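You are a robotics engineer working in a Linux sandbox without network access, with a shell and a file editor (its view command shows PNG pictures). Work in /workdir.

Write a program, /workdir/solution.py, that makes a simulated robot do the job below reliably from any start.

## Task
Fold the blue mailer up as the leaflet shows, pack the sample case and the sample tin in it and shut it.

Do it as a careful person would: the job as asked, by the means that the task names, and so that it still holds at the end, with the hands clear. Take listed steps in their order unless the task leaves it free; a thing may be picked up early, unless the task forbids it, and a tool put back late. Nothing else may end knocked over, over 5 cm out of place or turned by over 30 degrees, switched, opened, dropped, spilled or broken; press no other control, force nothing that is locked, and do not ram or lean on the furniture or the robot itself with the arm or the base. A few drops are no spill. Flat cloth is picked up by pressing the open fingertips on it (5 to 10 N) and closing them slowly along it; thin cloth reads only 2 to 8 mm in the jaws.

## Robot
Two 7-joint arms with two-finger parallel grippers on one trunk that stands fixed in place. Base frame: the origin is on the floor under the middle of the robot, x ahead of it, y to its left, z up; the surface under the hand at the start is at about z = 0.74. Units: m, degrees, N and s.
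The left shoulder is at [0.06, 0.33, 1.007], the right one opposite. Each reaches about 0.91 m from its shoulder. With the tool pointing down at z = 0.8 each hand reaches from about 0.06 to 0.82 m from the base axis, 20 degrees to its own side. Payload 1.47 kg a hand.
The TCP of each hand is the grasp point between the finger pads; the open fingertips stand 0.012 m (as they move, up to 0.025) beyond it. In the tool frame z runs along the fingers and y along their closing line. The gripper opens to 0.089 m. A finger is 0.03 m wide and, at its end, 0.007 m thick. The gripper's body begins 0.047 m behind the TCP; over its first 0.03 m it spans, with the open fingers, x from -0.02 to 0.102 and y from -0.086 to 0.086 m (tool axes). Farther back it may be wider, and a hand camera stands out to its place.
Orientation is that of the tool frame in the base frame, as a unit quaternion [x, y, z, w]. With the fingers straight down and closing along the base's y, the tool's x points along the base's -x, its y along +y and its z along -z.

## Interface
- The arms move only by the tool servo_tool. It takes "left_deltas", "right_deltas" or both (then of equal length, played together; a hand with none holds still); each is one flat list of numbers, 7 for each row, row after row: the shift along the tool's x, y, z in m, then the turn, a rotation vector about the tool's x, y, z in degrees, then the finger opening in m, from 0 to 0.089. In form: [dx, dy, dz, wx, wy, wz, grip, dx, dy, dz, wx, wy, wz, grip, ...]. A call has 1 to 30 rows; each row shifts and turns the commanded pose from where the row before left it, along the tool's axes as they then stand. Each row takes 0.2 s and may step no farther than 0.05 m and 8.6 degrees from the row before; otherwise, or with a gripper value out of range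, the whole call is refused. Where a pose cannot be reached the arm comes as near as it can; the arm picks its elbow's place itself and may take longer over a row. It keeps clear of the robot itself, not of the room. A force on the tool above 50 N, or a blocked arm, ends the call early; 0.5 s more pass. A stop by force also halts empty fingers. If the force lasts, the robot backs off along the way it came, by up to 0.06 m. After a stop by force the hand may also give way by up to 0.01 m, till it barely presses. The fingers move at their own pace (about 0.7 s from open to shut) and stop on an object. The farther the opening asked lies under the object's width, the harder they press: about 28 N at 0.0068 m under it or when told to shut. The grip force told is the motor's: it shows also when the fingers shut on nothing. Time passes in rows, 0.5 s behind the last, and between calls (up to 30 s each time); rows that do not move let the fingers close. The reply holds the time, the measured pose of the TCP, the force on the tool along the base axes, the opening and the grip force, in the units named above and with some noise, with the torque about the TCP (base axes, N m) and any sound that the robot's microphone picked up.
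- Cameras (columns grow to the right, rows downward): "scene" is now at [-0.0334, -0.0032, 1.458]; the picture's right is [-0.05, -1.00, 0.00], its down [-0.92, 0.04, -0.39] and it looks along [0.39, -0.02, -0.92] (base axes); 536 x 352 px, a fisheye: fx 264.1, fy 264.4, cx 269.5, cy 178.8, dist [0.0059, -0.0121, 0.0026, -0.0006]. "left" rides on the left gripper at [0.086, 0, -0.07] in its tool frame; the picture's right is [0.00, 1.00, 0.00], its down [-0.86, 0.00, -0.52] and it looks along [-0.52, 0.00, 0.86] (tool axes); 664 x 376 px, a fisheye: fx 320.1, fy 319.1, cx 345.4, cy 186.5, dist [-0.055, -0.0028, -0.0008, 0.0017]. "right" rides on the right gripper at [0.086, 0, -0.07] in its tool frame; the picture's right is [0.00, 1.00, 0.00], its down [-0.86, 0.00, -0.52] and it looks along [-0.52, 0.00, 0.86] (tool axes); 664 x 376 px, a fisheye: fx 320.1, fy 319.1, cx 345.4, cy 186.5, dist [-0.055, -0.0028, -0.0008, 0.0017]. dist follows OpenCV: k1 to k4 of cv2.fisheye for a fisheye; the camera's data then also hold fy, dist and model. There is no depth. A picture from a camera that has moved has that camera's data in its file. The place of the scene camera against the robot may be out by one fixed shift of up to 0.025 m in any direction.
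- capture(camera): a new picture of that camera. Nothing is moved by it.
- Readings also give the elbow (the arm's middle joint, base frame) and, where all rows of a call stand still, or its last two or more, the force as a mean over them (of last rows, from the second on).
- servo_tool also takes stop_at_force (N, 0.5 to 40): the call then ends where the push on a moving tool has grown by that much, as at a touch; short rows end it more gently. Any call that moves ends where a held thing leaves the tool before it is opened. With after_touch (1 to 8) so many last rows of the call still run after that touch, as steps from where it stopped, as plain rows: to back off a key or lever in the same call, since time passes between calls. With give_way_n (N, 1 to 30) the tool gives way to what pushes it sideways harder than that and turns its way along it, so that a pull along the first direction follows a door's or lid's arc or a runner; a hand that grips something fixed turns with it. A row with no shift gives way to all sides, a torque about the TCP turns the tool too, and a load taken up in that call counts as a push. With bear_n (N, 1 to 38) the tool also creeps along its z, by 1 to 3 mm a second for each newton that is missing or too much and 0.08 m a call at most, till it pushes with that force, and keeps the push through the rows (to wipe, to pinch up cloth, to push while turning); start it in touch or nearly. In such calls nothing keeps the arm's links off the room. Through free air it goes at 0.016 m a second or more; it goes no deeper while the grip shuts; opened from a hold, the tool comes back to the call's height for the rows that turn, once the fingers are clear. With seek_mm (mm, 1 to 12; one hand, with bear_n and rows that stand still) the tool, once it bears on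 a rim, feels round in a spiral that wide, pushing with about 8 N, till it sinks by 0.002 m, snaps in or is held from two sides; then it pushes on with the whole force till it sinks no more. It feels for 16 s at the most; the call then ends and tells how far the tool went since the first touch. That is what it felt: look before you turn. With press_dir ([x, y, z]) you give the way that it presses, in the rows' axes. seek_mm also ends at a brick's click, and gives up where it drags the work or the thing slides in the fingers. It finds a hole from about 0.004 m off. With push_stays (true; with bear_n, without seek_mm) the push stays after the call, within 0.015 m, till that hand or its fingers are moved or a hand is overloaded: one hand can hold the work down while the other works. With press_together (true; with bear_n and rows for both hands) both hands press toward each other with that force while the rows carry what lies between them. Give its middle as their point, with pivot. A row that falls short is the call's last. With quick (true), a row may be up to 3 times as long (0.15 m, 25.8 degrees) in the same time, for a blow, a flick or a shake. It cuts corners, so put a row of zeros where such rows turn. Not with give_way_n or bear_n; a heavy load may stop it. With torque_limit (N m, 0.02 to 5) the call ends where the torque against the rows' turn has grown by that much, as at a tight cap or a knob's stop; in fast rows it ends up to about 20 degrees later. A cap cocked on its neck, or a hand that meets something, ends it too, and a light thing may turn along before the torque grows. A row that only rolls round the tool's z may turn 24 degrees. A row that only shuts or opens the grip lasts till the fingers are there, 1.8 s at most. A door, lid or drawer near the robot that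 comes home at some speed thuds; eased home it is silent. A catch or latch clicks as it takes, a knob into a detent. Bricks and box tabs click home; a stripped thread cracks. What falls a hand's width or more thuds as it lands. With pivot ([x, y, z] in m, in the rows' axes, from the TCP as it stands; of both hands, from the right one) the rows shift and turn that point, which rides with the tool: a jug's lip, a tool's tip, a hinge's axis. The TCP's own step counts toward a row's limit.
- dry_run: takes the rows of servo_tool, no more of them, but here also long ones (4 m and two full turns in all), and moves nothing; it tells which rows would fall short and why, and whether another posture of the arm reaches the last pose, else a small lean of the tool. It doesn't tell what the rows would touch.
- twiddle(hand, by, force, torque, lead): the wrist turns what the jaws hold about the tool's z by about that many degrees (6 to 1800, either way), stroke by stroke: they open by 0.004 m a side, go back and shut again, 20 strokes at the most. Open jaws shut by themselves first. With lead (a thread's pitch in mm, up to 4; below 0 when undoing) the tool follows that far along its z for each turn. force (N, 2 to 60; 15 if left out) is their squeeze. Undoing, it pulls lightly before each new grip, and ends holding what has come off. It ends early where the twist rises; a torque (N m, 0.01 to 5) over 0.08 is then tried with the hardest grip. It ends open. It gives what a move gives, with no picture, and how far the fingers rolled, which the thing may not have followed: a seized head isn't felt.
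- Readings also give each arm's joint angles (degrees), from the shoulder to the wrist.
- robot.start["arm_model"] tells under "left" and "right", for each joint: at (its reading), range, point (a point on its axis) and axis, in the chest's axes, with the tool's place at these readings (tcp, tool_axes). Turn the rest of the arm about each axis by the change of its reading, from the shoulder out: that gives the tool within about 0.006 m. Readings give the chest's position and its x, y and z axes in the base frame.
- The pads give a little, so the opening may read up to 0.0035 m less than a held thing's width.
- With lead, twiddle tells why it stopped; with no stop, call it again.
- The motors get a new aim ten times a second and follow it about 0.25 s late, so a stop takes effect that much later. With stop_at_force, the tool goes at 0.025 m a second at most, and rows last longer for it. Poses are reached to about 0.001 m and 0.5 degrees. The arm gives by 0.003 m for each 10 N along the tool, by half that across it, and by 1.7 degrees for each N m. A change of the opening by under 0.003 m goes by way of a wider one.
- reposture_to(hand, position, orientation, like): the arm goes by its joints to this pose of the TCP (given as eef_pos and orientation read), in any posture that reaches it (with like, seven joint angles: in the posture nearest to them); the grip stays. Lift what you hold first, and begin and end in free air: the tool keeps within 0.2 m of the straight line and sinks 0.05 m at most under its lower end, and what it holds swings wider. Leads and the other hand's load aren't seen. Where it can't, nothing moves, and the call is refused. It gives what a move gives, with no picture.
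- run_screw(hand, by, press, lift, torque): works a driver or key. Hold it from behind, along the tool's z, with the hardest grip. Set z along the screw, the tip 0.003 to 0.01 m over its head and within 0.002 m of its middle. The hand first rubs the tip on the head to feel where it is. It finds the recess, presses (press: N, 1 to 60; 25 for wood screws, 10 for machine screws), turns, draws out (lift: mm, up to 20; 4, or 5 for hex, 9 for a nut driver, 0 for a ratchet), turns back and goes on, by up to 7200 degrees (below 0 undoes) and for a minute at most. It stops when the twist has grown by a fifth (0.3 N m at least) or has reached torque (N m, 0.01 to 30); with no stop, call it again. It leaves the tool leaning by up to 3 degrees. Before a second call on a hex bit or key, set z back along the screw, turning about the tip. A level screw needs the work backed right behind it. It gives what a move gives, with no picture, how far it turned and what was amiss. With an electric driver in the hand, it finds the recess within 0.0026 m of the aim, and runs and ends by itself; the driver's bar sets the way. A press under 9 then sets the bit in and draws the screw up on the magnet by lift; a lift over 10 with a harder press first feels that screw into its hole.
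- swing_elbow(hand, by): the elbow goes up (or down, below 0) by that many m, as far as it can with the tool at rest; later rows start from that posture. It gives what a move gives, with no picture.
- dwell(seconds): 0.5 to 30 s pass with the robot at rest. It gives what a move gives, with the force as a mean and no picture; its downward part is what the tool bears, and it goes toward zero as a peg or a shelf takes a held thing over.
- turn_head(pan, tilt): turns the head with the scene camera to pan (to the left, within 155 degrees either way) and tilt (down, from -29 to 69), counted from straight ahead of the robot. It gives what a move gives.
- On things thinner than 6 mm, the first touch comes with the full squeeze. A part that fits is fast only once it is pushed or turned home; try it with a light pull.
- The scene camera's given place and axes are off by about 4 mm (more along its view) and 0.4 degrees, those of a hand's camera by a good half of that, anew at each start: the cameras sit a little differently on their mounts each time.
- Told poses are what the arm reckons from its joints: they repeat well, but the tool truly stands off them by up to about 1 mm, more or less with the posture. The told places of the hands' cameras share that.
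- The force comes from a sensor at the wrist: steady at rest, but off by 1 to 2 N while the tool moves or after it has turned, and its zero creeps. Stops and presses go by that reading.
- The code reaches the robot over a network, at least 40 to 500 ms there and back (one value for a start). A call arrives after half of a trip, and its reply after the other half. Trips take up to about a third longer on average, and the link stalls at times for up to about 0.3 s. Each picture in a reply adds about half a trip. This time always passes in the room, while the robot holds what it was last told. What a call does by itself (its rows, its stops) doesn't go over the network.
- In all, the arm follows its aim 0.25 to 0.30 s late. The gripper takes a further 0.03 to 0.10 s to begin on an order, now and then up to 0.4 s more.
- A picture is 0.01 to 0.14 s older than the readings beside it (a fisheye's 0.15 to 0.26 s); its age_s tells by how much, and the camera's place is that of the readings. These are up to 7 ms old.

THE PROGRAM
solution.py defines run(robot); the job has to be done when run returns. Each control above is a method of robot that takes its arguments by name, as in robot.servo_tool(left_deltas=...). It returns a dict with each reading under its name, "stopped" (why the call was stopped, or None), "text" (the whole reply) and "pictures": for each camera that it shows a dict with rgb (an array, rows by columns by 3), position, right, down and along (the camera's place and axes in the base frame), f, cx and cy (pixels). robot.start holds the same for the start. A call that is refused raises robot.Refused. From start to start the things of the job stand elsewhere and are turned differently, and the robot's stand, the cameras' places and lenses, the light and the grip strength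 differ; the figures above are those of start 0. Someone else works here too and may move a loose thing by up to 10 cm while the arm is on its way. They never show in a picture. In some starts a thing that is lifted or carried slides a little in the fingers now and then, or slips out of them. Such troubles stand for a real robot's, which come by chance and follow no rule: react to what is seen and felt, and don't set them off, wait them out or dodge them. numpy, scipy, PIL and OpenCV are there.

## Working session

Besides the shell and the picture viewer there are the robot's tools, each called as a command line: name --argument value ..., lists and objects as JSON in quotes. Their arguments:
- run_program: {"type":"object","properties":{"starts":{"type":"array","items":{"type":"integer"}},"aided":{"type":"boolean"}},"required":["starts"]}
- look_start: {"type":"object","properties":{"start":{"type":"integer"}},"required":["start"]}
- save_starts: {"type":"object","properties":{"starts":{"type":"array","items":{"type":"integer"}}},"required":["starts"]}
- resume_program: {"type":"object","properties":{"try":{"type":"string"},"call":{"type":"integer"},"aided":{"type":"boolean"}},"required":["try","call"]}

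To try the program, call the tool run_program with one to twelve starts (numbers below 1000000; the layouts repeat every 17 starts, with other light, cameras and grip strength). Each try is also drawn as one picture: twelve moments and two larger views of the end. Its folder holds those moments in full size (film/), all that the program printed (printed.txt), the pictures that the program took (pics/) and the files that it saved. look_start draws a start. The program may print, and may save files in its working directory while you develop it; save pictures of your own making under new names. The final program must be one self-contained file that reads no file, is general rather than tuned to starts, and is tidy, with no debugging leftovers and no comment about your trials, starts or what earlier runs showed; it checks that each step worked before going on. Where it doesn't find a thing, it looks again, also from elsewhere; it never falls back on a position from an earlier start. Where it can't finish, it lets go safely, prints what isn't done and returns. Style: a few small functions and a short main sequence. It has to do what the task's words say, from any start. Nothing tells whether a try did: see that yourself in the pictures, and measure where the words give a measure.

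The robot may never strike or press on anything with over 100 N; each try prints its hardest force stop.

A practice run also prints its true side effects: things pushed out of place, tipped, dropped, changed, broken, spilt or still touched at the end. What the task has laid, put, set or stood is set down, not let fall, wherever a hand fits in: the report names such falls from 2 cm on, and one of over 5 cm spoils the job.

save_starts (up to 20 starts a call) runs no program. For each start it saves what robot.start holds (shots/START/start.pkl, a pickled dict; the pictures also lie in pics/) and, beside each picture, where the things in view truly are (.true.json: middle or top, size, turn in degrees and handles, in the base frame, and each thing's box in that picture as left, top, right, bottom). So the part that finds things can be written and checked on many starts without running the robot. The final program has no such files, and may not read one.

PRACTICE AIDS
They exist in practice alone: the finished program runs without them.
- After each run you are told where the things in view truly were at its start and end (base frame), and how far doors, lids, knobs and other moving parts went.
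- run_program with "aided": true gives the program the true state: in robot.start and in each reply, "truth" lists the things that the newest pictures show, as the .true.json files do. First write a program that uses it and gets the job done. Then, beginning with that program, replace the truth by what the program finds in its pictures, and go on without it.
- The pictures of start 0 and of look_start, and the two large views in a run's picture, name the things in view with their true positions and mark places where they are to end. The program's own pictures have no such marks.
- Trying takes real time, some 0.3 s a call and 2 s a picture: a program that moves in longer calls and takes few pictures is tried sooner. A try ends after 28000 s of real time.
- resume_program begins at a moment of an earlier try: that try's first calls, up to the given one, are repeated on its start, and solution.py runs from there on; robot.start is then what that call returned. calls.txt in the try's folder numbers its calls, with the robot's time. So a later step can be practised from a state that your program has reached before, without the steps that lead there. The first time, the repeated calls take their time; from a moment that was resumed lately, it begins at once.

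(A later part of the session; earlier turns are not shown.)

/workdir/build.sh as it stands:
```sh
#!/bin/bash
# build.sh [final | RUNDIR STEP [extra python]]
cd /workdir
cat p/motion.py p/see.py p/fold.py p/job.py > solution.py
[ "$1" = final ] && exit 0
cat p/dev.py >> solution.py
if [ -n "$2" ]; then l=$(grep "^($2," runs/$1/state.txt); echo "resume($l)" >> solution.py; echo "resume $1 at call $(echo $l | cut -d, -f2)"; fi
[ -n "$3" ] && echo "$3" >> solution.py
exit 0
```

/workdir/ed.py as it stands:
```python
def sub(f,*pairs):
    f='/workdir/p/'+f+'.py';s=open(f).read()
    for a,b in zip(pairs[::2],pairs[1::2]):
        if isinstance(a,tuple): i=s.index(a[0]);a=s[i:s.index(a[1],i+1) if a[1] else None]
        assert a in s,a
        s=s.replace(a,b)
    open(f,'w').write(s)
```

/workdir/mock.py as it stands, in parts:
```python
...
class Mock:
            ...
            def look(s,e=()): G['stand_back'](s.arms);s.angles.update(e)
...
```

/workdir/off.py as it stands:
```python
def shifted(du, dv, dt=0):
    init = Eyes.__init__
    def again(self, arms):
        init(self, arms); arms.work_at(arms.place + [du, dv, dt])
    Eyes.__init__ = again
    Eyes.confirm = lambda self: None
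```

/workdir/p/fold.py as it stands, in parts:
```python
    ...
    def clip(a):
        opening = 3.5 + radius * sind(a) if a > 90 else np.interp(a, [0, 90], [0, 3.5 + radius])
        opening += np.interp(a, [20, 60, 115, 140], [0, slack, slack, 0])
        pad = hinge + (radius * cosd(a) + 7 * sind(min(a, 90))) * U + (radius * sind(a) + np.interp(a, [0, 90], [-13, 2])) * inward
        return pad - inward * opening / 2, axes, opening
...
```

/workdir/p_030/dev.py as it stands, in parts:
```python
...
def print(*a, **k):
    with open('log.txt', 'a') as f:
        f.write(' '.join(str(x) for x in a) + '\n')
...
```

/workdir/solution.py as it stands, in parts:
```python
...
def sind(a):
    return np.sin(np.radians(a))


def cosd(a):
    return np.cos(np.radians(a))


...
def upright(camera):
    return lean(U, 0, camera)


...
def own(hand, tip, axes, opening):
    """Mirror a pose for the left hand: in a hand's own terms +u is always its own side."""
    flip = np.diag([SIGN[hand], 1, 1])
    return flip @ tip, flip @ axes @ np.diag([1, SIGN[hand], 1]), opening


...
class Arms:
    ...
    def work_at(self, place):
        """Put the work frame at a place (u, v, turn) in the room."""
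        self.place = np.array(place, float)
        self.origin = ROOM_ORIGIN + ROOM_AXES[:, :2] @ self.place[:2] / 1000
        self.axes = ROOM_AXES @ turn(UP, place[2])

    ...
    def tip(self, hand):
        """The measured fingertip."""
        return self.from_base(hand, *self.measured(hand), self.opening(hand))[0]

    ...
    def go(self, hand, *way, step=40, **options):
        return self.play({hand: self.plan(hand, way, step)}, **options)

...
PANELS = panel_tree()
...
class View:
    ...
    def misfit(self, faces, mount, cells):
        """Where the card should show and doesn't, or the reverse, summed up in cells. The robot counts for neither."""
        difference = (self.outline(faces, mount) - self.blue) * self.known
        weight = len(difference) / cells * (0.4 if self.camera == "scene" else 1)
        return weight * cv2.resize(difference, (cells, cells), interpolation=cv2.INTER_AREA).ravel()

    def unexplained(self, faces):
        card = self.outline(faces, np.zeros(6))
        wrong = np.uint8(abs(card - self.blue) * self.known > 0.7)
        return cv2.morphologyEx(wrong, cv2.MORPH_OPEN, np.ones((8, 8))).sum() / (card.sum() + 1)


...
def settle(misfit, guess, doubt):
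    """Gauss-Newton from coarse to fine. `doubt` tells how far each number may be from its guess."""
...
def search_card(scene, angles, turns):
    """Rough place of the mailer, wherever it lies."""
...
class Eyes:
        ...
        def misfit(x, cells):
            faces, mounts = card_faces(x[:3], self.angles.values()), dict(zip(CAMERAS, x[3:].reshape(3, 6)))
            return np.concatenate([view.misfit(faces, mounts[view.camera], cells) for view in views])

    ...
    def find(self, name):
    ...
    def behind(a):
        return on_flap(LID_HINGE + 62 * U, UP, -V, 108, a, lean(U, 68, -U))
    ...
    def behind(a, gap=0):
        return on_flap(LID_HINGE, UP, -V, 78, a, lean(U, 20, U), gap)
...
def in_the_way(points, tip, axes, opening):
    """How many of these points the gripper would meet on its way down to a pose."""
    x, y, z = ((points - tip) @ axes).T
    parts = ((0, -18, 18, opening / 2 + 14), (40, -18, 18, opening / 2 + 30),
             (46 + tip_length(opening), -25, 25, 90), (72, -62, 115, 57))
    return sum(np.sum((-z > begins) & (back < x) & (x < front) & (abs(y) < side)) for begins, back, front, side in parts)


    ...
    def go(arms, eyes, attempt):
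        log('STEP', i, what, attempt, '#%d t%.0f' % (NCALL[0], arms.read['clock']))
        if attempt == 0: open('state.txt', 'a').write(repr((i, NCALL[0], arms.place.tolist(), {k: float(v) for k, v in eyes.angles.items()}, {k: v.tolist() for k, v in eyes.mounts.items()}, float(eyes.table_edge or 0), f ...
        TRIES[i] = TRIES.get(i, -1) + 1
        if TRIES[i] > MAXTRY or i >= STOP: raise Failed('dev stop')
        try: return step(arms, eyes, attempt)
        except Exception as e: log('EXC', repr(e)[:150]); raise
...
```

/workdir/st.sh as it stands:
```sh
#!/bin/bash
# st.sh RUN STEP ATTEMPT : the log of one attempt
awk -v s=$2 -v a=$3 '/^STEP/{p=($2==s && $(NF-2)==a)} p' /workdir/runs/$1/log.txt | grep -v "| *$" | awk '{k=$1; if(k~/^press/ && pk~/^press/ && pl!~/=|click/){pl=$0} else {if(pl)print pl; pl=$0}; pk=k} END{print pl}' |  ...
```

resume_program --try "056_start39" --call 210 --aided true

```text
start 39: the program ran to its end; ended at 555 s after 24 calls; force stops 0; side effects: none; picture: runs/058_start39/film.png
truly, at the start (base frame, m): blue mailer middle [0.574, -0.057, 0.741], turned -73.0 degrees; sample case middle [0.767, -0.424, 0.749], turned -123.0 degrees; blue mailer inside top [0.578, -0.056, 0.743], turned -73.0 degrees; sample tin middle [0.767, 0.364, 0.749], turned -154.0 degrees
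truly, at the end (base frame, m): blue mailer middle [0.554, -0.007, 0.741], turned -95.0 degrees; sample case middle [0.616, -0.479, 0.749], turned -123.0 degrees; blue mailer inside top [0.558, -0.007, 0.743], turned -95.0 degrees; sample tin middle [0.621, 0.482, 0.749], turned -154.0 degrees; blue mailer right lid wing middle [0.657, -0.12, 0.838], turned to 19.2 degrees (shut 90.0, open 0.0); blue mailer left lid wing middle [0.677, 0.087, 0.837], turned to 16.5 degrees (shut 90.0, open 0.0); blue mailer left inner wall middle [0.571, 0.187, 0.742], turned to -0.0 degrees (shut 90.0, open 0.0); blue mailer right inner wall middle [0.537, -0.2, 0.742], turned to -0.0 degrees (shut 90.0, open 0.0); blue mailer left wall top middle [0.568, 0.153, 0.742], turned to 0.0 degrees (shut 90.0, open 0.0); blue mailer left front ear middle [0.527, 0.092, 0.775], turned to 74.9 degrees (shut 90.0, open 0.0); blue mailer right wall top middle [0.54, -0.166, 0.742], turned to 0.1 degrees (shut 90.0, open 0.0); blue mailer left back ear middle [0.604, 0.082, 0.778], turned to 82.4 degrees (shut 90.0, open 0.0); blue mailer right back ear middle [0.588, -0.1, 0.778], turned to 90.0 degrees (shut 90.0, open 0.0); blue mailer left outer wall middle [0.565, 0.118, 0.742], turned to 0.1 degrees (shut 90.0, open 0.0); blue mailer right front ear middle [0.511, -0.093, 0.775], turned to 91.3 degrees (shut 90.0, open 0.0); blue mailer right outer wall middle [0.543, -0.131, 0.742], turned to 0.1 degrees (shut 90.0, open 0.0)
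truly, parts that move: blue mailer right lid wing turns from 90 (shut) to 0 (open) degrees: 19.3 at the start, 19.2 to 19.3 on the way, 19.2 at the end; blue mailer left lid wing turns from 90 (shut) to 0 (open) degrees: 16.5 at the start, 16.5 to 16.5 on the way, 16.5 at the end; blue mailer left inner wall turns from 90 (shut) to 0 (open) degrees: -0 at the start, -0 to -0 on the way, -0 at the end; blue mailer right inner wall turns from 90 (shut) to 0 (open) degrees: -0 at the start, -0 to -0 on the way, -0 at the end; blue mailer left wall top turns from 90 (shut) to 0 (open) degrees: 0 at the start, 0 to 0 on the way, 0 at the end; blue mailer right wall top turns from 90 (shut) to 0 (open) degrees: 0.1 at the start, 0.1 to 0.1 on the way, 0.1 at the end; blue mailer left back ear turns from 90 (shut) to 0 (open) degrees: -38 at the start, -46.4 to 141.7 on the way, 82.4 at the end; blue mailer right back ear turns from 90 (shut) to 0 (open) degrees: 90 at the start, 90 to 90 on the way, 90 at the end
Could not 11: dev stop. Not done: 11; 12; 13; 14; 15; 16; 17; 18; 19; 20; 21; 22; 23.
```

```bash
cd /workdir && ./st.sh 058_start39 11 0; for d in runs/056_*; do echo $(basename $d) $(awk '/^STEP/{s=$2} /^LOOK/ && s>=7 && s<=13' $d/log.txt | grep -o "ERR [^ ]*" | cut -c5-); done
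```

```text
STEP 11 fold in the left back ear 0 #210
hover #211 R 55,1,128 F2,-12,-7 g0 | -3,5,-0 rbe=90 rfe=91 rt=0 ri=-0 
hover #212 R 54,1,21 F2,-11,-8 g0 | -3,4,-0 lo=0 
pin_base #213 R 55,1,6 F0,-0,0 g0 | -3,4,-0 
press #220 R 54,1,2 F1,-2,23 g0 | -3,5,-0 
fold_flap_in #221 L 119,107,25 F6,3,1 g0 R 54,1,2 F1,-2,24 g0 | -3,5,-0 back=92 lbe=-46 lt=0 
fold_flap_in #222 L 121,51,24 F2,-0,-0 g14 R 58,2,2 F5,-1,24 g0 | 1,8,-3 lbe=46 
fold_flap_in #223 L 94,40,24 F2,-2,1 g41 R 58,2,2 F5,-1,25 g0 | 1,8,-3 back=91 lbe=91 
fold_flap_in #224 L 67,48,25 F3,-1,1 g15 R 58,3,2 F5,-0,24 g0 | 3,11,-5 back=76 lbe=142 
fold_flap_in #225 L 68,47,25 F2,-2,0 g15 R 58,3,2 F5,-0,24 g0 | 3,11,-5 
fold_flap_in #226 L 162,40,45 F1,-1,-0 g38 R 58,3,2 F5,-0,24 g0 | 3,11,-5 back=70 front=82 lbe=82 lfe=75 
LOOK #233 8,552,-5 bad0.000 2s back=69 front=82 lbe=86 lfe=84 ERR 1.2,-2.3,0.1 lbe+4 lfe+10 lt+5 rbe+5 rfe+5 rt+4
056_start28 -1.4,0.8,0.0 -1.2,0.8,0.2 -1.0,1.7,0.3 -0.8,1.0,-0.1 -1.1,1.2,0.0 -1.6,1.3,0.1 -1.4,1.3,-0.0
056_start38 -0.4,-0.7,-0.6 -0.1,-0.6,-0.4 0.4,-0.2,-0.4 -0.4,-0.2,-0.5 -0.4,-0.6,-0.6 -1.0,-0.8,-0.6 -0.3,-0.9,-0.3
056_start39 1.8,-1.9,0.3 1.8,-2.1,0.2 1.9,-1.7,0.3 1.9,-2.3,0.3 1.4,-2.2,0.1 1.7,-2.2,0.1 1.5,-1.8,0.3 1.0,-2.8,-0.0
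056_start40 0.3,-0.8,-0.4 0.7,-0.5,-0.1 0.7,-0.8,-0.1 0.5,-0.4,-0.3 0.1,-0.8,-0.3 0.4,-0.5,-0.4 0.2,-0.6,-0.2
056_start41 0.9,0.4,-0.1 1.5,0.5,0.1 1.1,0.6,0.1 1.3,0.3,-0.1 1.4,0.2,0.0 1.0,0.7,-0.0 1.4,0.1,-0.1
056_start43 0.7,0.3,0.3 0.9,-0.5,0.4 1.4,-0.4,0.3 1.0,-0.5,0.5 0.7,-0.3,0.4 1.0,-0.2,0.4 0.9,-0.5,0.3 0.7,-0.2,0.4
056_start44 1.1,-0.7,0.2 1.2,-0.4,0.4 1.3,-0.3,0.4 0.7,-0.7,0.3 0.9,-0.5,0.3 1.1,-0.1,0.1 0.8,-0.0,0.2
056_start46 -0.1,-0.3,-0.1 0.2,-0.1,0.0 0.4,0.2,-0.0 0.2,-0.1,-0.1 -0.1,-0.2,-0.1 0.0,-0.0,-0.3 0.5,-0.2,-0.1
056_start47 0.5,0.4,-0.3 0.9,0.4,-0.0 0.6,0.4,0.1 -0.1,0.5,-0.2 0.8,0.4,0.0 0.3,0.4,-0.2 0.2,0.3,-0.2
056_start48 0.8,0.9,0.1 1.3,1.2,0.3 1.3,1.7,0.2 1.3,1.2,0.1 0.9,1.2,0.1 1.2,1.5,0.1 1.3,0.6,-0.2
056_start49 -0.7,-0.9,-0.1 -0.5,-1.1,-0.0 -0.4,-0.9,0.0 -0.8,-0.6,-0.1 -0.7,-0.7,-0.2 -0.5,-1.4,0.1 -0.9,-1.1,-0.1
056_start50 0.9,1.7,0.1 1.4,1.7,0.3 1.6,1.7,0.3 1.0,1.6,0.3 1.3,1.5,0.3 0.8,1.8,0.0 1.2,1.7,0.0
```

```bash
cd /workdir && cat > e_.py <<'EOF'
from ed import sub
sub('fold', "25 * U - 50 * inward", "25 * U - 56 * inward")
EOF
python3 e_.py; ./build.sh 056_start39 11 "$(cat off.py)
shifted(1,-2.5); STOP=12; MAXTRY=0"
```

```text
resume 056_start39 at call  210
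```

resume_program --try "056_start39" --call 210 --aided true

```text
start 39: the program ran to its end; ended at 560 s after 26 calls; force stops 0; side effects: none; picture: runs/059_start39/film.png
truly, at the start (base frame, m): blue mailer middle [0.574, -0.057, 0.741], turned -73.0 degrees; sample case middle [0.767, -0.424, 0.749], turned -123.0 degrees; blue mailer inside top [0.578, -0.056, 0.743], turned -73.0 degrees; sample tin middle [0.767, 0.364, 0.749], turned -154.0 degrees
truly, at the end (base frame, m): blue mailer middle [0.546, -0.002, 0.741], turned -89.0 degrees; sample case middle [0.616, -0.479, 0.749], turned -123.0 degrees; blue mailer inside top [0.55, -0.002, 0.743], turned -89.0 degrees; sample tin middle [0.621, 0.482, 0.749], turned -154.0 degrees; blue mailer left lid wing middle [0.625, 0.104, 0.851], turned to 16.5 degrees (shut 90.0, open 0.0); blue mailer right lid wing middle [0.627, -0.105, 0.852], turned to 19.2 degrees (shut 90.0, open 0.0); blue mailer right inner wall middle [0.549, -0.196, 0.742], turned to -0.0 degrees (shut 90.0, open 0.0); blue mailer left inner wall middle [0.543, 0.192, 0.742], turned to -0.0 degrees (shut 90.0, open 0.0); blue mailer right wall top middle [0.548, -0.162, 0.742], turned to 0.1 degrees (shut 90.0, open 0.0); blue mailer left wall top middle [0.544, 0.158, 0.742], turned to 0.0 degrees (shut 90.0, open 0.0); blue mailer left back ear middle [0.576, 0.088, 0.772], turned to 92.4 degrees (shut 90.0, open 0.0); blue mailer right back ear middle [0.578, -0.091, 0.772], turned to 90.0 degrees (shut 90.0, open 0.0); blue mailer right front ear middle [0.517, -0.092, 0.771], turned to 91.3 degrees (shut 90.0, open 0.0); blue mailer left front ear middle [0.515, 0.086, 0.771], turned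 to 92.9 degrees (shut 90.0, open 0.0); blue mailer left outer wall middle [0.544, 0.123, 0.742], turned to 0.1 degrees (shut 90.0, open 0.0); blue mailer right outer wall middle [0.548, -0.127, 0.742], turned to 0.0 degrees (shut 90.0, open 0.0)
truly, parts that move: blue mailer right lid wing turns from 90 (shut) to 0 (open) degrees: 19.3 at the start, 19.2 to 19.3 on the way, 19.2 at the end; blue mailer left lid wing turns from 90 (shut) to 0 (open) degrees: 16.5 at the start, 16.5 to 16.5 on the way, 16.5 at the end; blue mailer left inner wall turns from 90 (shut) to 0 (open) degrees: -0 at the start, -0 to -0 on the way, -0 at the end; blue mailer right inner wall turns from 90 (shut) to 0 (open) degrees: -0 at the start, -0 to -0 on the way, -0 at the end; blue mailer left wall top turns from 90 (shut) to 0 (open) degrees: 0 at the start, 0 to 0 on the way, 0 at the end; blue mailer right wall top turns from 90 (shut) to 0 (open) degrees: 0.1 at the start, 0.1 to 0.1 on the way, 0.1 at the end; blue mailer left back ear turns from 90 (shut) to 0 (open) degrees: -38 at the start, -38 to 155.5 on the way, 92.4 at the end; blue mailer right back ear turns from 90 (shut) to 0 (open) degrees: 90 at the start, 90 to 90 on the way, 90 at the end
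Could not 12: dev stop. Not done: 12; 13; 14; 15; 16; 17; 18; 19; 20; 21; 22; 23.
```

```bash
cd /workdir && ./st.sh 059_start39 11 0
```

```text
STEP 11 fold in the left back ear 0 #210
hover #211 R 55,1,128 F2,-11,-7 g0 | -3,5,-0 rbe=90 rfe=91 rt=0 ri=-0 
hover #212 R 55,0,21 F2,-12,-8 g0 | -3,4,-0 lo=0 
pin_base #213 R 55,1,6 F0,0,0 g0 | -3,4,-0 
press #220 R 54,1,2 F1,-1,23 g0 | -3,5,-0 
fold_flap_in #221 L 115,110,24 F1,-1,-0 g0 R 54,1,2 F1,-1,23 g0 | -3,5,-0 lt=0 
fold_flap_in #222 L 121,51,25 F2,0,-0 g15 R 54,1,2 F1,-1,23 g0 | -3,5,-0 back=92 lbe=43 
fold_flap_in #223 L 94,40,24 F2,-1,0 g40 R 54,1,2 F1,-1,23 g0 | -3,5,-0 lbe=98 
fold_flap_in #224 L 70,50,25 F1,-1,-0 g15 R 55,0,3 F1,-1,2 g0 | -3,3,1 back=90 lbe=156 
! 224 fold_flap_in stopped in row 7 (left hand): the held thing left the tool; the commanded pose is now the 
take_stock #225 L 70,50,25 F1,-1,-1 g15 R 55,1,3 F1,-0,1 g0 | -3,3,1 
fold_flap_in #226 L 70,49,24 F3,1,0 g16 R 55,1,3 F0,-0,23 g0 | -3,3,1 
fold_flap_in #227 L 70,49,24 F3,1,0 g16 R 55,1,3 F0,-0,23 g0 | -3,3,1 
fold_flap_in #228 L 163,41,45 F1,-1,-0 g38 R 54,1,3 F0,-1,24 g0 | -3,3,1 lbe=92 
LOOK #235 3,544,1 bad0.000 2s back=88 lbe=95 ERR 1.4,-1.9,0.3 lt+4 rbe+5 rfe+7 ri-5
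```

```bash
cd /workdir && ./build.sh 056_start39 11 "$(cat off.py)
shifted(-4.5,5.5); STOP=12; MAXTRY=0"
```

```text
resume 056_start39 at call  210
```

resume_program --try "056_start39" --call 210 --aided true

```text
start 39: the program ran to its end; ended at 555 s after 23 calls; force stops 0; side effects: none; picture: runs/060_start39/film.png
truly, at the start (base frame, m): blue mailer middle [0.574, -0.057, 0.741], turned -73.0 degrees; sample case middle [0.767, -0.424, 0.749], turned -123.0 degrees; blue mailer inside top [0.578, -0.056, 0.743], turned -73.0 degrees; sample tin middle [0.767, 0.364, 0.749], turned -154.0 degrees
truly, at the end (base frame, m): blue mailer middle [0.548, -0.002, 0.741], turned -91.0 degrees; sample case middle [0.616, -0.479, 0.749], turned -123.0 degrees; blue mailer inside top [0.552, -0.002, 0.743], turned -91.0 degrees; sample tin middle [0.621, 0.482, 0.749], turned -154.0 degrees; blue mailer right lid wing middle [0.634, -0.107, 0.85], turned to 19.2 degrees (shut 90.0, open 0.0); blue mailer left lid wing middle [0.637, 0.102, 0.849], turned to 16.5 degrees (shut 90.0, open 0.0); blue mailer right inner wall middle [0.546, -0.196, 0.742], turned to -0.0 degrees (shut 90.0, open 0.0); blue mailer left inner wall middle [0.55, 0.192, 0.742], turned to -0.0 degrees (shut 90.0, open 0.0); blue mailer right wall top middle [0.547, -0.162, 0.742], turned to 0.1 degrees (shut 90.0, open 0.0); blue mailer left wall top middle [0.55, 0.158, 0.742], turned to 0.0 degrees (shut 90.0, open 0.0); blue mailer right back ear middle [0.58, -0.092, 0.774], turned to 90.0 degrees (shut 90.0, open 0.0); blue mailer left back ear middle [0.582, 0.088, 0.774], turned to 90.5 degrees (shut 90.0, open 0.0); blue mailer right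 front ear middle [0.517, -0.091, 0.771], turned to 91.3 degrees (shut 90.0, open 0.0); blue mailer left front ear middle [0.519, 0.087, 0.771], turned to 92.9 degrees (shut 90.0, open 0.0); blue mailer right outer wall middle [0.547, -0.127, 0.742], turned to 0.1 degrees (shut 90.0, open 0.0); blue mailer left outer wall middle [0.549, 0.123, 0.742], turned to 0.0 degrees (shut 90.0, open 0.0)
truly, parts that move: blue mailer right lid wing turns from 90 (shut) to 0 (open) degrees: 19.3 at the start, 19.2 to 19.3 on the way, 19.2 at the end; blue mailer left lid wing turns from 90 (shut) to 0 (open) degrees: 16.5 at the start, 16.5 to 16.5 on the way, 16.5 at the end; blue mailer left inner wall turns from 90 (shut) to 0 (open) degrees: -0 at the start, -0 to -0 on the way, -0 at the end; blue mailer right inner wall turns from 90 (shut) to 0 (open) degrees: -0 at the start, -0 to -0 on the way, -0 at the end; blue mailer left wall top turns from 90 (shut) to 0 (open) degrees: 0 at the start, 0 to 0 on the way, 0 at the end; blue mailer right wall top turns from 90 (shut) to 0 (open) degrees: 0.1 at the start, 0.1 to 0.1 on the way, 0.1 at the end; blue mailer left back ear turns from 90 (shut) to 0 (open) degrees: -38 at the start, -38 to 154.1 on the way, 90.5 at the end; blue mailer right back ear turns from 90 (shut) to 0 (open) degrees: 90 at the start, 90 to 90 on the way, 90 at the end
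Could not 11: dev stop. Not done: 11; 12; 13; 14; 15; 16; 17; 18; 19; 20; 21; 22; 23.
```

```bash
cd /workdir && ./st.sh 060_start39 11 0; ./build.sh; for n in 4 9 10 14; do timeout 200 python3 mock.py $n 2>&1 | grep -E "fold_flap_in|mock ok|Could" | cut -c1-150 | head -8; done
```

```text
STEP 11 fold in the left back ear 0 #210
hover #211 R 55,1,127 F2,-11,-8 g0 | 3,-3,-0 rbe=90 rfe=91 rt=0 ri=-0 
hover #212 R 55,1,21 F2,-11,-8 g0 | 3,-4,-0 lo=0 
pin_base #213 R 55,1,6 F0,0,0 g0 | 3,-4,-0 
press #220 R 55,2,2 F1,-1,23 g0 | 2,-3,-0 
fold_flap_in #221 L 115,110,25 F1,-1,-0 g0 R 55,2,2 F1,-1,23 g0 | 2,-3,-0 lt=0 
fold_flap_in #222 L 121,51,25 F1,-0,-1 g15 R 55,2,2 F0,-0,22 g0 | 2,-3,-0 lbe=30 
fold_flap_in #223 L 93,40,25 F2,-1,-0 g41 R 55,2,2 F0,-1,23 g0 | 2,-3,-0 back=92 lbe=91 
fold_flap_in #224 L 67,48,25 F1,-1,1 g15 R 55,2,2 F0,-1,23 g0 | 2,-3,-0 back=86 lbe=154 
fold_flap_in #225 L 68,48,25 F1,-1,0 g15 R 55,2,2 F0,-1,23 g0 | 2,-3,-0 
fold_flap_in #226 L 163,41,45 F1,-1,0 g38 R 55,2,2 F1,-1,23 g0 | 2,-3,-0 lbe=90 
LOOK #232 4,546,-0 bad0.000 1s back=84 lbe=94 ERR 1.6,-2.2,0.2 lbe+4 rbe+4 rfe+7 ri-6
MOCK call 89 fold_ear:1021 fold_flap_in:686 short 0 hands 140 table 10 ('right', [26, 30, -28, 139, 89, 81, -165])
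MOCK call 90 fold_ear:1021 fold_flap_in:688 short 0 hands 124 table 10 ('right', [24, 36, -27, 128, 89, 84, -160])
MOCK call 111 fold_ear:1021 fold_flap_in:686 short 0 hands 140 table 10 ('left', [29, 31, -31, 139, 90, 83, -165])
MOCK call 112 fold_ear:1021 fold_flap_in:688 short 0 hands 124 table 10 ('left', [26, 37, -30, 128, 89, 85, -160])
mock ok 4 273 calls 904 s
MOCK call 90 fold_ear:1021 fold_flap_in:686 short 0 hands 140 table 10 ('right', [47, 34, -48, 145, 95, 92, -168])
MOCK call 91 fold_ear:1021 fold_flap_in:688 short 0 hands 124 table 10 ('right', [42, 40, -46, 135, 95, 94, -163])
mock ok 9 273 calls 907 s
MOCK call 80 fold_ear:1021 fold_flap_in:686 short 0 hands 140 table 10 ('right', [25, 30, -27, 139, 89, 81, -165])
MOCK call 81 fold_ear:1021 fold_flap_in:688 short 0 hands 124 table 10 ('right', [23, 36, -26, 127, 88, 83, -160])
MOCK call 102 fold_ear:1021 fold_flap_in:686 short 0 hands 140 table 10 ('left', [28, 31, -30, 139, 90, 82, -165])
MOCK call 103 fold_ear:1021 fold_flap_in:688 short 0 hands 124 table 10 ('left', [25, 37, -29, 127, 89, 85, -160])
mock ok 10 262 calls 877 s
MOCK call 90 fold_ear:1021 fold_flap_in:686 short 0 hands 140 table 10 ('right', [30, 31, -32, 139, 90, 84, -165])
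MOCK call 91 fold_ear:1021 fold_flap_in:688 short 0 hands 124 table 10 ('right', [27, 37, -31, 127, 90, 86, -160])
MOCK call 112 fold_ear:1021 fold_flap_in:686 short 0 hands 140 table 10 ('left', [32, 32, -34, 139, 91, 85, -165])
MOCK call 113 fold_ear:1021 fold_flap_in:688 short 0 hands 124 table 10 ('left', [29, 38, -33, 127, 91, 87, -160])
mock ok 14 273 calls 899 s
```

```bash
cd /workdir && cat > e_.py <<'EOF'
from ed import sub
sub('fold', "    def clip(a):\n", "    def clip(a, spare=0):\n", "[0, slack, slack, 0]", "[0, spare, spare, 0]", "*[clip(a) for a in part]", "*[clip(a, slack) for a in part]")
EOF
python3 e_.py; sed -n 96,118p p/fold.py; for d in runs/056_*; do echo $(basename $d) $(awk '/^STEP/{s=$2; if(s>=9&&s<=12)printf "%s/%s ", b, f} /^  /{for(i=1;i<=NF;i++){if($i~/^back=/)b=substr($i,6); if($i~/^front=/)f=substr($i,7)}}' $d/log.txt); done;  ./build.sh 056_start39 11 "$(cat off.py)
shifted(-4,4.5); STOP=12; MAXTRY=0"
```

```text
def fold_flap_in(arms, hand, hinge, radius, over, slack):
    """Fold a flap with an upright hinge inward: one finger sweeps it round while the other backs its panel.

    The backing finger passes the hinge with `slack` to spare.
    """
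    inward, axes = -np.sign(hinge[1]) * V, lean(U, 68, -U)
    def clip(a, spare=0):
        opening = 3.5 + radius * sind(a) if a > 90 else np.interp(a, [0, 90], [0, 3.5 + radius])
        opening += np.interp(a, [20, 60, 115, 140], [0, spare, spare, 0])
        pad = hinge + (radius * cosd(a) + 7 * sind(min(a, 90))) * U + (radius * sind(a) + np.interp(a, [0, 90], [-13, 2])) * inward
        return pad - inward * opening / 2, axes, opening
    tip = hinge + 25 * U - 56 * inward
    arms.go(hand, (tip + [80, 0, 60], axes, 0), tip + 60 * U, tip)
    for part in np.split(np.linspace(-20, over, 21), 3):
        arms.go(hand, *[clip(a, slack) for a in part], step=7)
    arms.wait(5)
    squaring = 3 * inward + 10 * UP
    way_out = [(tip + squaring, axes, opening) for tip, _, opening in map(clip, range(140, 79, -10))]
    arms.go(hand, clip(150), *way_out, clip(80)[0] + [60, 0, 20], step=15)


def lift_side(arms, hand):
    def edge(u, z, tilt=4, opening=70):
056_start28 86/92 91/92 90/92 91/92
056_start38 85/91 88/91 88/91 90/91
056_start39 90/88 92/88 90/90 92/90 92/90 91/90
056_start40 85/90 89/90 89/91 89/91
056_start41 87/90 89/90 89/92 90/92
056_start43 84/92 89/92 89/92 89/92
056_start44 84/92 90/92 88/92 90/92
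056_start46 86/91 90/91 90/92 90/92
056_start47 87/91 91/91 90/91 90/91
056_start48 88/92 90/92 90/92 90/92
056_start49 84/91 89/91 89/90 91/90
056_start50 85/92 89/92 89/92 90/92
resume 056_start39 at call  210
```

resume_program --try "056_start39" --call 210 --aided true

```text
start 39: the program ran to its end; ended at 553 s after 22 calls; force stops 0; side effects: none; picture: runs/061_start39/film.png
truly, at the start (base frame, m): blue mailer middle [0.574, -0.057, 0.741], turned -73.0 degrees; sample case middle [0.767, -0.424, 0.749], turned -123.0 degrees; blue mailer inside top [0.578, -0.056, 0.743], turned -73.0 degrees; sample tin middle [0.767, 0.364, 0.749], turned -154.0 degrees
truly, at the end (base frame, m): blue mailer middle [0.548, -0.001, 0.741], turned -90.0 degrees; sample case middle [0.616, -0.479, 0.749], turned -123.0 degrees; blue mailer inside top [0.552, -0.002, 0.743], turned -90.0 degrees; sample tin middle [0.621, 0.482, 0.749], turned -154.0 degrees; blue mailer right lid wing middle [0.624, -0.106, 0.852], turned to 19.2 degrees (shut 90.0, open 0.0); blue mailer left lid wing middle [0.626, 0.102, 0.852], turned to 16.5 degrees (shut 90.0, open 0.0); blue mailer right inner wall middle [0.547, -0.196, 0.742], turned to -0.0 degrees (shut 90.0, open 0.0); blue mailer left inner wall middle [0.549, 0.193, 0.742], turned to -0.0 degrees (shut 90.0, open 0.0); blue mailer right wall top middle [0.547, -0.161, 0.742], turned to 0.1 degrees (shut 90.0, open 0.0); blue mailer left wall top middle [0.549, 0.158, 0.742], turned to 0.0 degrees (shut 90.0, open 0.0); blue mailer left back ear middle [0.579, 0.088, 0.771], turned to 89.6 degrees (shut 90.0, open 0.0); blue mailer right back ear middle [0.577, -0.092, 0.771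], turned to 90.0 degrees (shut 90.0, open 0.0); blue mailer left front ear middle [0.519, 0.087, 0.771], turned to 92.9 degrees (shut 90.0, open 0.0); blue mailer right front ear middle [0.518, -0.091, 0.771], turned to 91.3 degrees (shut 90.0, open 0.0); blue mailer left outer wall middle [0.549, 0.124, 0.742], turned to 0.0 degrees (shut 90.0, open 0.0); blue mailer right outer wall middle [0.547, -0.126, 0.742], turned to 0.1 degrees (shut 90.0, open 0.0)
truly, parts that move: blue mailer right lid wing turns from 90 (shut) to 0 (open) degrees: 19.3 at the start, 19.2 to 19.3 on the way, 19.2 at the end; blue mailer left lid wing turns from 90 (shut) to 0 (open) degrees: 16.5 at the start, 16.5 to 16.5 on the way, 16.5 at the end; blue mailer left inner wall turns from 90 (shut) to 0 (open) degrees: -0 at the start, -0 to -0 on the way, -0 at the end; blue mailer right inner wall turns from 90 (shut) to 0 (open) degrees: -0 at the start, -0 to -0 on the way, -0 at the end; blue mailer left wall top turns from 90 (shut) to 0 (open) degrees: 0 at the start, 0 to 0 on the way, 0 at the end; blue mailer right wall top turns from 90 (shut) to 0 (open) degrees: 0.1 at the start, 0.1 to 0.1 on the way, 0.1 at the end; blue mailer left back ear turns from 90 (shut) to 0 (open) degrees: -38 at the start, -38 to 153.3 on the way, 89.6 at the end; blue mailer right back ear turns from 90 (shut) to 0 (open) degrees: 90 at the start, 90 to 90 on the way, 90 at the end
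Could not 12: dev stop. Not done: 12; 13; 14; 15; 16; 17; 18; 19; 20; 21; 22; 23.
```

```bash
cd /workdir && ./st.sh 061_start39 11 0
```

```text
STEP 11 fold in the left back ear 0 #210
hover #211 R 55,1,127 F2,-11,-8 g0 | 2,-2,-0 rbe=90 rfe=91 rt=0 ri=-0 
hover #212 R 55,2,21 F2,-11,-8 g0 | 2,-3,-0 lo=0 
pin_base #213 R 55,1,6 F0,-0,0 g0 | 2,-3,-0 
press #219 R 55,2,2 F2,-2,22 g0 | 2,-2,-0 
fold_flap_in #220 L 116,110,25 F1,-1,0 g0 R 55,2,2 F2,-2,22 g0 | 2,-2,-0 lt=0 
fold_flap_in #221 L 121,51,25 F2,-1,-0 g15 R 55,2,2 F1,-2,22 g0 | 2,-2,-0 lbe=31 
fold_flap_in #222 L 94,40,25 F2,-2,0 g41 R 55,2,2 F1,-2,22 g0 | 2,-2,-0 back=91 lbe=91 
fold_flap_in #223 L 67,47,25 F2,-1,-0 g16 R 55,2,2 F1,-2,22 g0 | 2,-2,-0 back=87 lbe=153 
fold_flap_in #224 L 68,48,25 F1,-1,0 g16 R 55,2,2 F1,-2,22 g0 | 2,-2,-0 
fold_flap_in #225 L 162,38,45 F1,-1,-0 g31 R 54,2,2 F1,-2,22 g0 | 2,-2,-0 back=91 lbe=90 
LOOK #231 3,546,-0 bad0.000 1s back=89 lbe=91 ERR 1.7,-2.0,0.2 rbe+5 rfe+7
```

```bash
cd /workdir && ./build.sh final && awk 'length>120{print FILENAME": "FNR": "$0}' p/motion.py p/see.py p/fold.py p/job.py; python3 -m pyflakes solution.py 2>&1 | head; grep -n -i -E "truth|open\(|pickle|trial|start [0-9]|debug|print" solution.py; ls shots | head -3; ls start0/pics; ls runs/056_start43/pics | head -8
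```

```text
p/see.py: 142:             slopes = np.array([misfit(x + d, cells) - misfit(x - d, cells) for d in np.eye(len(x))[free] * step]) / 2 / step
p/see.py: 144:             change = np.linalg.solve(slopes @ slopes.T + np.diag(prior), slopes @ misfit(x, cells) + prior * (x - guess)[free])
p/see.py: 228:         x = settle(misfit, np.r_[arms.place, np.zeros(18)], np.r_[30, 30, 5, [2, 2, 3, 3, 3, 3] * 2, 15, 15, 15, 4, 4, 4])
p/see.py: 247:         doubt = np.array([10, 10, 5] + [20 if name in (*expected, "lid") else 3 * (name not in fixed) for name in PANELS])
p/see.py: 267:             arms.work_at(search_card(views[-1], {**self.angles, **expected}.values(), arms.place[2] + np.arange(-60, 61, 5)))
p/fold.py: 67:         u, radius, side, tilt = (np.interp(a, [105, 138, 155], x) for x in ([76, 30, 30], [46, 42, 40], [25, 50, 50], [60, 32, 32]))
p/fold.py: 105:         pad = hinge + (radius * cosd(a) + 7 * sind(min(a, 90))) * U + (radius * sind(a) + np.interp(a, [0, 90], [-13, 2])) * inward
p/fold.py: 282:     return sum(np.sum((-z > begins) & (back < x) & (x < front) & (abs(y) < side)) for begins, back, front, side in parts)
p/fold.py: 299:             options.append((300 * in_the_way(card, *own(hand, *pose)) + roll + 150 * (width > 60 and not tilt), pose, width))
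p/fold.py: 352:         arms.go(hand, tip, [eyes.far_side[hand], np.clip(tip[1], eyes.table_edge + 120, 620), tip[2]], step=12, carrying=True)
p/job.py: 107:     eyes.look({f"{hand} {part}": 90 if "ear" in part else bend for part in ("outer", "top", "inner", "front ear", "back ear")})
python3.13: No module named pyflakes
1162:            print(f"Could not {what}: {why}. Not done: {'; '.join(what for what, _ in STEPS[index:])}.")
1164:    print("The mailer is folded, packed and shut.")
0
1
10
000_left.json
000_left.png
000_right.json
000_right.png
000_scene.json
000_scene.png
000_left.json
000_left.png
000_right.json
000_right.png
000_scene.json
000_scene.png
010_scene.json
010_scene.png
```

```bash
cd /workdir && cp solution.py /tmp/before.py && cat > e_.py <<'EOF'
from ed import sub
sub('see',
"""            slopes = np.array([misfit(x + d, cells) - misfit(x - d, cells) for d in np.eye(len(x))[free] * step]) / 2 / step
            prior = (step / doubt[free]) ** 2
            change = np.linalg.solve(slopes @ slopes.T + np.diag(prior), slopes @ misfit(x, cells) + prior * (x - guess)[free])
""",
"""            probes = np.eye(len(x))[free] * step
            slopes = np.array([misfit(x + d, cells) - misfit(x - d, cells) for d in probes]) / 2 / step
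            prior = (step / doubt[free]) ** 2
            gradient = slopes @ misfit(x, cells) + prior * (x - guess)[free]
            change = np.linalg.solve(slopes @ slopes.T + np.diag(prior), gradient)
""",
"""        x = settle(misfit, np.r_[arms.place, np.zeros(18)], np.r_[30, 30, 5, [2, 2, 3, 3, 3, 3] * 2, 15, 15, 15, 4, 4, 4])
""",
"""        doubt = np.r_[30, 30, 5, [2, 2, 3, 3, 3, 3] * 2, 15, 15, 15, 4, 4, 4]
        x = settle(misfit, np.r_[arms.place, np.zeros(18)], doubt)
""",
"""        doubt = np.array([10, 10, 5] + [20 if name in (*expected, "lid") else 3 * (name not in fixed) for name in PANELS])
""",
"""        loose = (*expected, "lid")
        doubt = np.array([10, 10, 5] + [20 if name in loose else 3 * (name not in fixed) for name in PANELS])
""",
"""            arms.work_at(search_card(views[-1], {**self.angles, **expected}.values(), arms.place[2] + np.arange(-60, 61, 5)))
""",
"""            turns = arms.place[2] + np.arange(-60, 61, 5)
            arms.work_at(search_card(views[-1], {**self.angles, **expected}.values(), turns))
""",
"                return views\n", "                return\n",
"    def unexplained(self, faces):\n", '    def unexplained(self, faces):\n        """The share of the card\'s area in which whole patches of the picture disagree with it."""\n',
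"    def find(self, name):\n", '    def find(self, name):\n        """An item\'s place and turn in the room, looked for from several places."""\n',
)
sub('fold',
"# ---------------------------------------------------------------- folding\n", "# ---------------------------------------------------------------- standing back and holding\n",
"def lift_wings(arms):", "# ---------------------------------------------------------------- folding\n\ndef lift_wings(arms):",
"def raise_back_wall(arms):\n", 'def raise_back_wall(arms):\n    """Slip a finger under the right wing and swing the lid and the back wall up together."""\n',
"def crease_back_wall(arms, over):\n", 'def crease_back_wall(arms, over):\n    """Press the back wall over to the angle `over`, from which it springs back upright."""\n',
"""        u, radius, side, tilt = (np.interp(a, [105, 138, 155], x) for x in ([76, 30, 30], [46, 42, 40], [25, 50, 50], [60, 32, 32]))
""",
"""        u, radius, side, tilt = (np.interp(a, [105, 138, 155], x)
                                 for x in ([76, 30, 30], [46, 42, 40], [25, 50, 50], [60, 32, 32]))
""",
"""        pad = hinge + (radius * cosd(a) + 7 * sind(min(a, 90))) * U + (radius * sind(a) + np.interp(a, [0, 90], [-13, 2])) * inward
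        return pad - inward * opening / 2, axes, opening
""",
"""        out, across = radius * cosd(a) + 7 * sind(min(a, 90)), radius * sind(a) + np.interp(a, [0, 90], [-13, 2])
        return hinge + out * U + (across - opening / 2) * inward, axes, opening
""",
"def lift_side(arms, hand):\n", 'def lift_side(arms, hand):\n    """Lift a side wall\'s end by its edge, then get a finger under it and crease the wall at its foot."""\n',
"def stand_lid_up(arms, hand, lid):\n", 'def stand_lid_up(arms, hand, lid):\n    """Push the lid upright from behind."""\n',
"def crease_tuck(arms, hand):\n", 'def crease_tuck(arms, hand):\n    """Hold the tuck flap loosely from above and bend it forward while the lid leans back."""\n',
"""    return sum(np.sum((-z > begins) & (back < x) & (x < front) & (abs(y) < side)) for begins, back, front, side in parts)
""",
"""    return sum(np.sum((-z > begins) & (back < x) & (x < front) & (abs(y) < side))
               for begins, back, front, side in parts)
""",
"""            options.append((300 * in_the_way(card, *own(hand, *pose)) + roll + 150 * (width > 60 and not tilt), pose, width))
""",
"""            cost = 300 * in_the_way(card, *own(hand, *pose)) + roll + 150 * (width > 60 and not tilt)
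            options.append((cost, pose, width))
""",
"""        arms.go(hand, tip, [eyes.far_side[hand], np.clip(tip[1], eyes.table_edge + 120, 620), tip[2]], step=12, carrying=True)
""",
"""        aside = [eyes.far_side[hand], np.clip(tip[1], eyes.table_edge + 120, 620), tip[2]]
        arms.go(hand, tip, aside, step=12, carrying=True)
""",
)
sub('job',
"""    eyes.look({f"{hand} {part}": 90 if "ear" in part else bend for part in ("outer", "top", "inner", "front ear", "back ear")})
""",
"""    expected = {"outer": bend, "top": bend, "inner": bend, "front ear": 90, "back ear": 90}
    eyes.look({f"{hand} {part}": angle for part, angle in expected.items()})
""",
'PACKING = {', '# Where each sample goes in the box (u, v), and the heading of the hand that sets it there.\nPACKING = {',
"def see_through(step, arms, eyes):\n", 'def see_through(step, arms, eyes):\n    """Repeat a step till it has worked."""\n',
"def pack(arms, eyes, attempt, name):\n", 'def pack(arms, eyes, attempt, name):\n    """Put a sample in the box. One that is held awkwardly is first set down where it can be taken anew."""\n',
)
EOF
python3 e_.py; grep -n "= eyes.look\|= self.look" p/*.py; ./build.sh final; awk 'length>120' solution.py; sed -n 1,200p mock.py | head -70
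```

```text
"""kinematic stand-in: checks that a script runs, row limits and reach"""
import sys,pickle,json,glob,os,runpy,numpy as np,kin
from scipy.spatial.transform import Rotation as Rot
from scipy.spatial import cKDTree
def boxpts(x,y,z,st=8):
    g=[np.linspace(a,b,max(2,int(abs(b-a)/st)+2)) for a,b in(x,y,z)]
    P=np.stack(np.meshgrid(*g),-1).reshape(-1,3)
    return P[np.any([(P[:,i]==g[i][0])|(P[:,i]==g[i][-1]) for i in range(3)],0)]
def hand_pts(g):
    """tool frame mm; returns (tip points, other points)"""
    g*=1000;t=np.sqrt(55**2-(g/2-9)**2)-30;A=[];B=[]
    for s in(-1,1):
        A+=[boxpts((-15,15),(s*g/2,s*(g/2+6.5)),(t-10,t))]
        B+=[boxpts((-15,15),(s*g/2,s*(g/2+13)),(t-38,t-10)),boxpts((-13,13),(s*(g/2+5),s*(g/2+25)),(t-60,t-50)),boxpts((-7,7),(s*(g/2+10),s*(51+g*.39)),(t-72-g*.1,t-58-g*.2))]
    B+=[boxpts((-28,28),(-52,52),(-90,-44)),boxpts((-35,35),(-47,47),(-150,-90)),boxpts((-57,-30),(-17,17),(-118,-80)),boxpts((78,107),(-15,15),(-98,-66)),boxpts((35,80),(-6,6),(-115,-95))]
    return np.vstack(A),np.vstack(B)
def arm_pts(h,q,g):
    P,T,pts,ax=kin.fk(h,q,True);A,B=hand_pts(g)
    W=[P+A@T.T/1000,P+B@T.T/1000];r=[np.zeros(len(A)+len(B))]
    top=pts[6]-T[:,2]*.097
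    for a,b,rad in((pts[6],top,.04),(top,pts[5],.042),(pts[5]-ax[5]*.04,pts[5]+ax[5]*.04,.042),(pts[5],pts[3],.05)):
        W.append(np.linspace(a,b,12));r.append(np.full(12,rad))
    return np.vstack(W),np.concatenate(r),len(A)
def clearance(q,g):
    (a,ra,na),(b,rb,nb)=[arm_pts(h,q[h],g[h]) for h in('left','right')]
    d=cKDTree(a[ra==0]).query(b)[0]-rb;e=np.linalg.norm(a[ra>0][:,None]-b,axis=2)-ra[ra>0][:,None]-rb
    return min(d.min(),e.min())*1000,min((a[na:,2]-ra[na:]).min(),(b[nb:,2]-rb[nb:]).min())*1000-740
class Mock:
    class Refused(Exception): pass
    def __init__(s,n):
        s.start=pickle.load(open(f'/workdir/shots/{n}/start.pkl','rb'))
        T={}
        for f in glob.glob(f'/workdir/shots/{n}/pics/*.true.json'):
            for t in json.load(open(f))['things']:
                if 'now' in t: t['now']=30
                T[t['name']]=t
        s.start['truth']=list(T.values()); s.st=dict(s.start); s.n=0
        s.q={h:np.array(s.st[h+'_joint angles'],float) for h in('left','right')}
    def put(s,h,p,R,q0=None):
        q=s.q[h] if q0 is None else np.array(q0); lo,hi=np.array(kin.AM[h]['range']).T
        for _ in range(8):
            P,T,pts,ax=kin.fk(h,q,True)
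            e=np.r_[p-P,0.3*Rot.from_matrix(R@T.T).as_rotvec()]
            if np.linalg.norm(e)<3e-4: break
            J=np.vstack([np.cross(ax,P-pts).T,0.3*ax.T])
            W=np.ones(7)
            for _ in range(2):
                dq=W*(J.T@np.linalg.solve((J*W)@J.T+1e-4*np.eye(6),e))
                W=np.clip(np.where(dq>0,hi-q,q-lo)/3,1e-3,1)**2
            q=np.clip(q+np.degrees(dq)*min(1,.2/np.abs(dq).max()),lo,hi)
        s.q[h]=q; s.margin=min(s.margin,np.minimum(hi-q,q-lo).min()); s.err=max(s.err,np.linalg.norm(e))
        s.st[h+'_eef_pos']=p.tolist();s.st[h+'_orientation']=Rot.from_matrix(R).as_quat().tolist();s.st[h+'_joint angles']=q.round(1).tolist()
    def rep(s,dt):
        s.n+=1;s.st['clock']+=dt;s.st['text']='taken';return dict(s.st)
    def servo_tool(s,left_deltas=None,right_deltas=None,**kw):
        json.dumps(kw)
        D={h:np.reshape(d,(-1,7)) for h,d in(('left',left_deltas),('right',right_deltas)) if d is not None}
        n=len(list(D.values())[0]);assert n<=30;s.margin=99;s.err=0;cl=[]
        E0=[np.array(s.st[h+'_eef_pos']) for h in D]
        for i in range(n):
            for h in D:
                r=D[h][i];p=np.array(s.st[h+'_eef_pos']);R=Rot.from_quat(s.st[h+'_orientation']).as_matrix()
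                assert np.linalg.norm(r[:3])<=.05 and (np.linalg.norm(r[3:6])<=8.6 or np.linalg.norm(r[:5])<1e-6) and 0<=r[6]<=.089,r
                s.put(h,p+R@r[:3],R@Rot.from_rotvec(r[3:6],degrees=True).as_matrix());s.st[h+'_opening']=r[6]
            if i%2==0 or i==n-1: cl.append(clearance(s.q,{h:s.st[h+'_opening'] for h in s.q}))
        cl=np.min(cl,0)
        if s.err>2e-3 or cl[0]<14 or cl[1]<-1 or s.margin<12:
            import traceback
            w=[f'{f.name}:{f.lineno}' for f in traceback.extract_stack() if 'solution' in f.filename and f.name not in('run','see_through','go','go_each','go_both','play','call')]
            print('MOCK call',s.n+1,' '.join(w),'short',round(s.err*1000),'hands %.0f table %.0f'%tuple(cl),*[(h,s.q[h].round().astype(int).tolist()) for h in D if s.err>2e-3 or s.margin<12])
```

```bash
cd /workdir && ./build.sh && timeout 300 python3 mock.py 7 2>&1 | tail -2; ./build.sh final; python3 -c "import solution; print(len(solution.STEPS))"; wc -l solution.py; md5sum solution.py; cp solution.py final_062.py; cp -r p p_062
```

```text
The mailer is folded, packed and shut.
mock ok 7 271 calls 891 s
24
1186 solution.py
1735cf64083b1642016a51669cffce89  solution.py
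```

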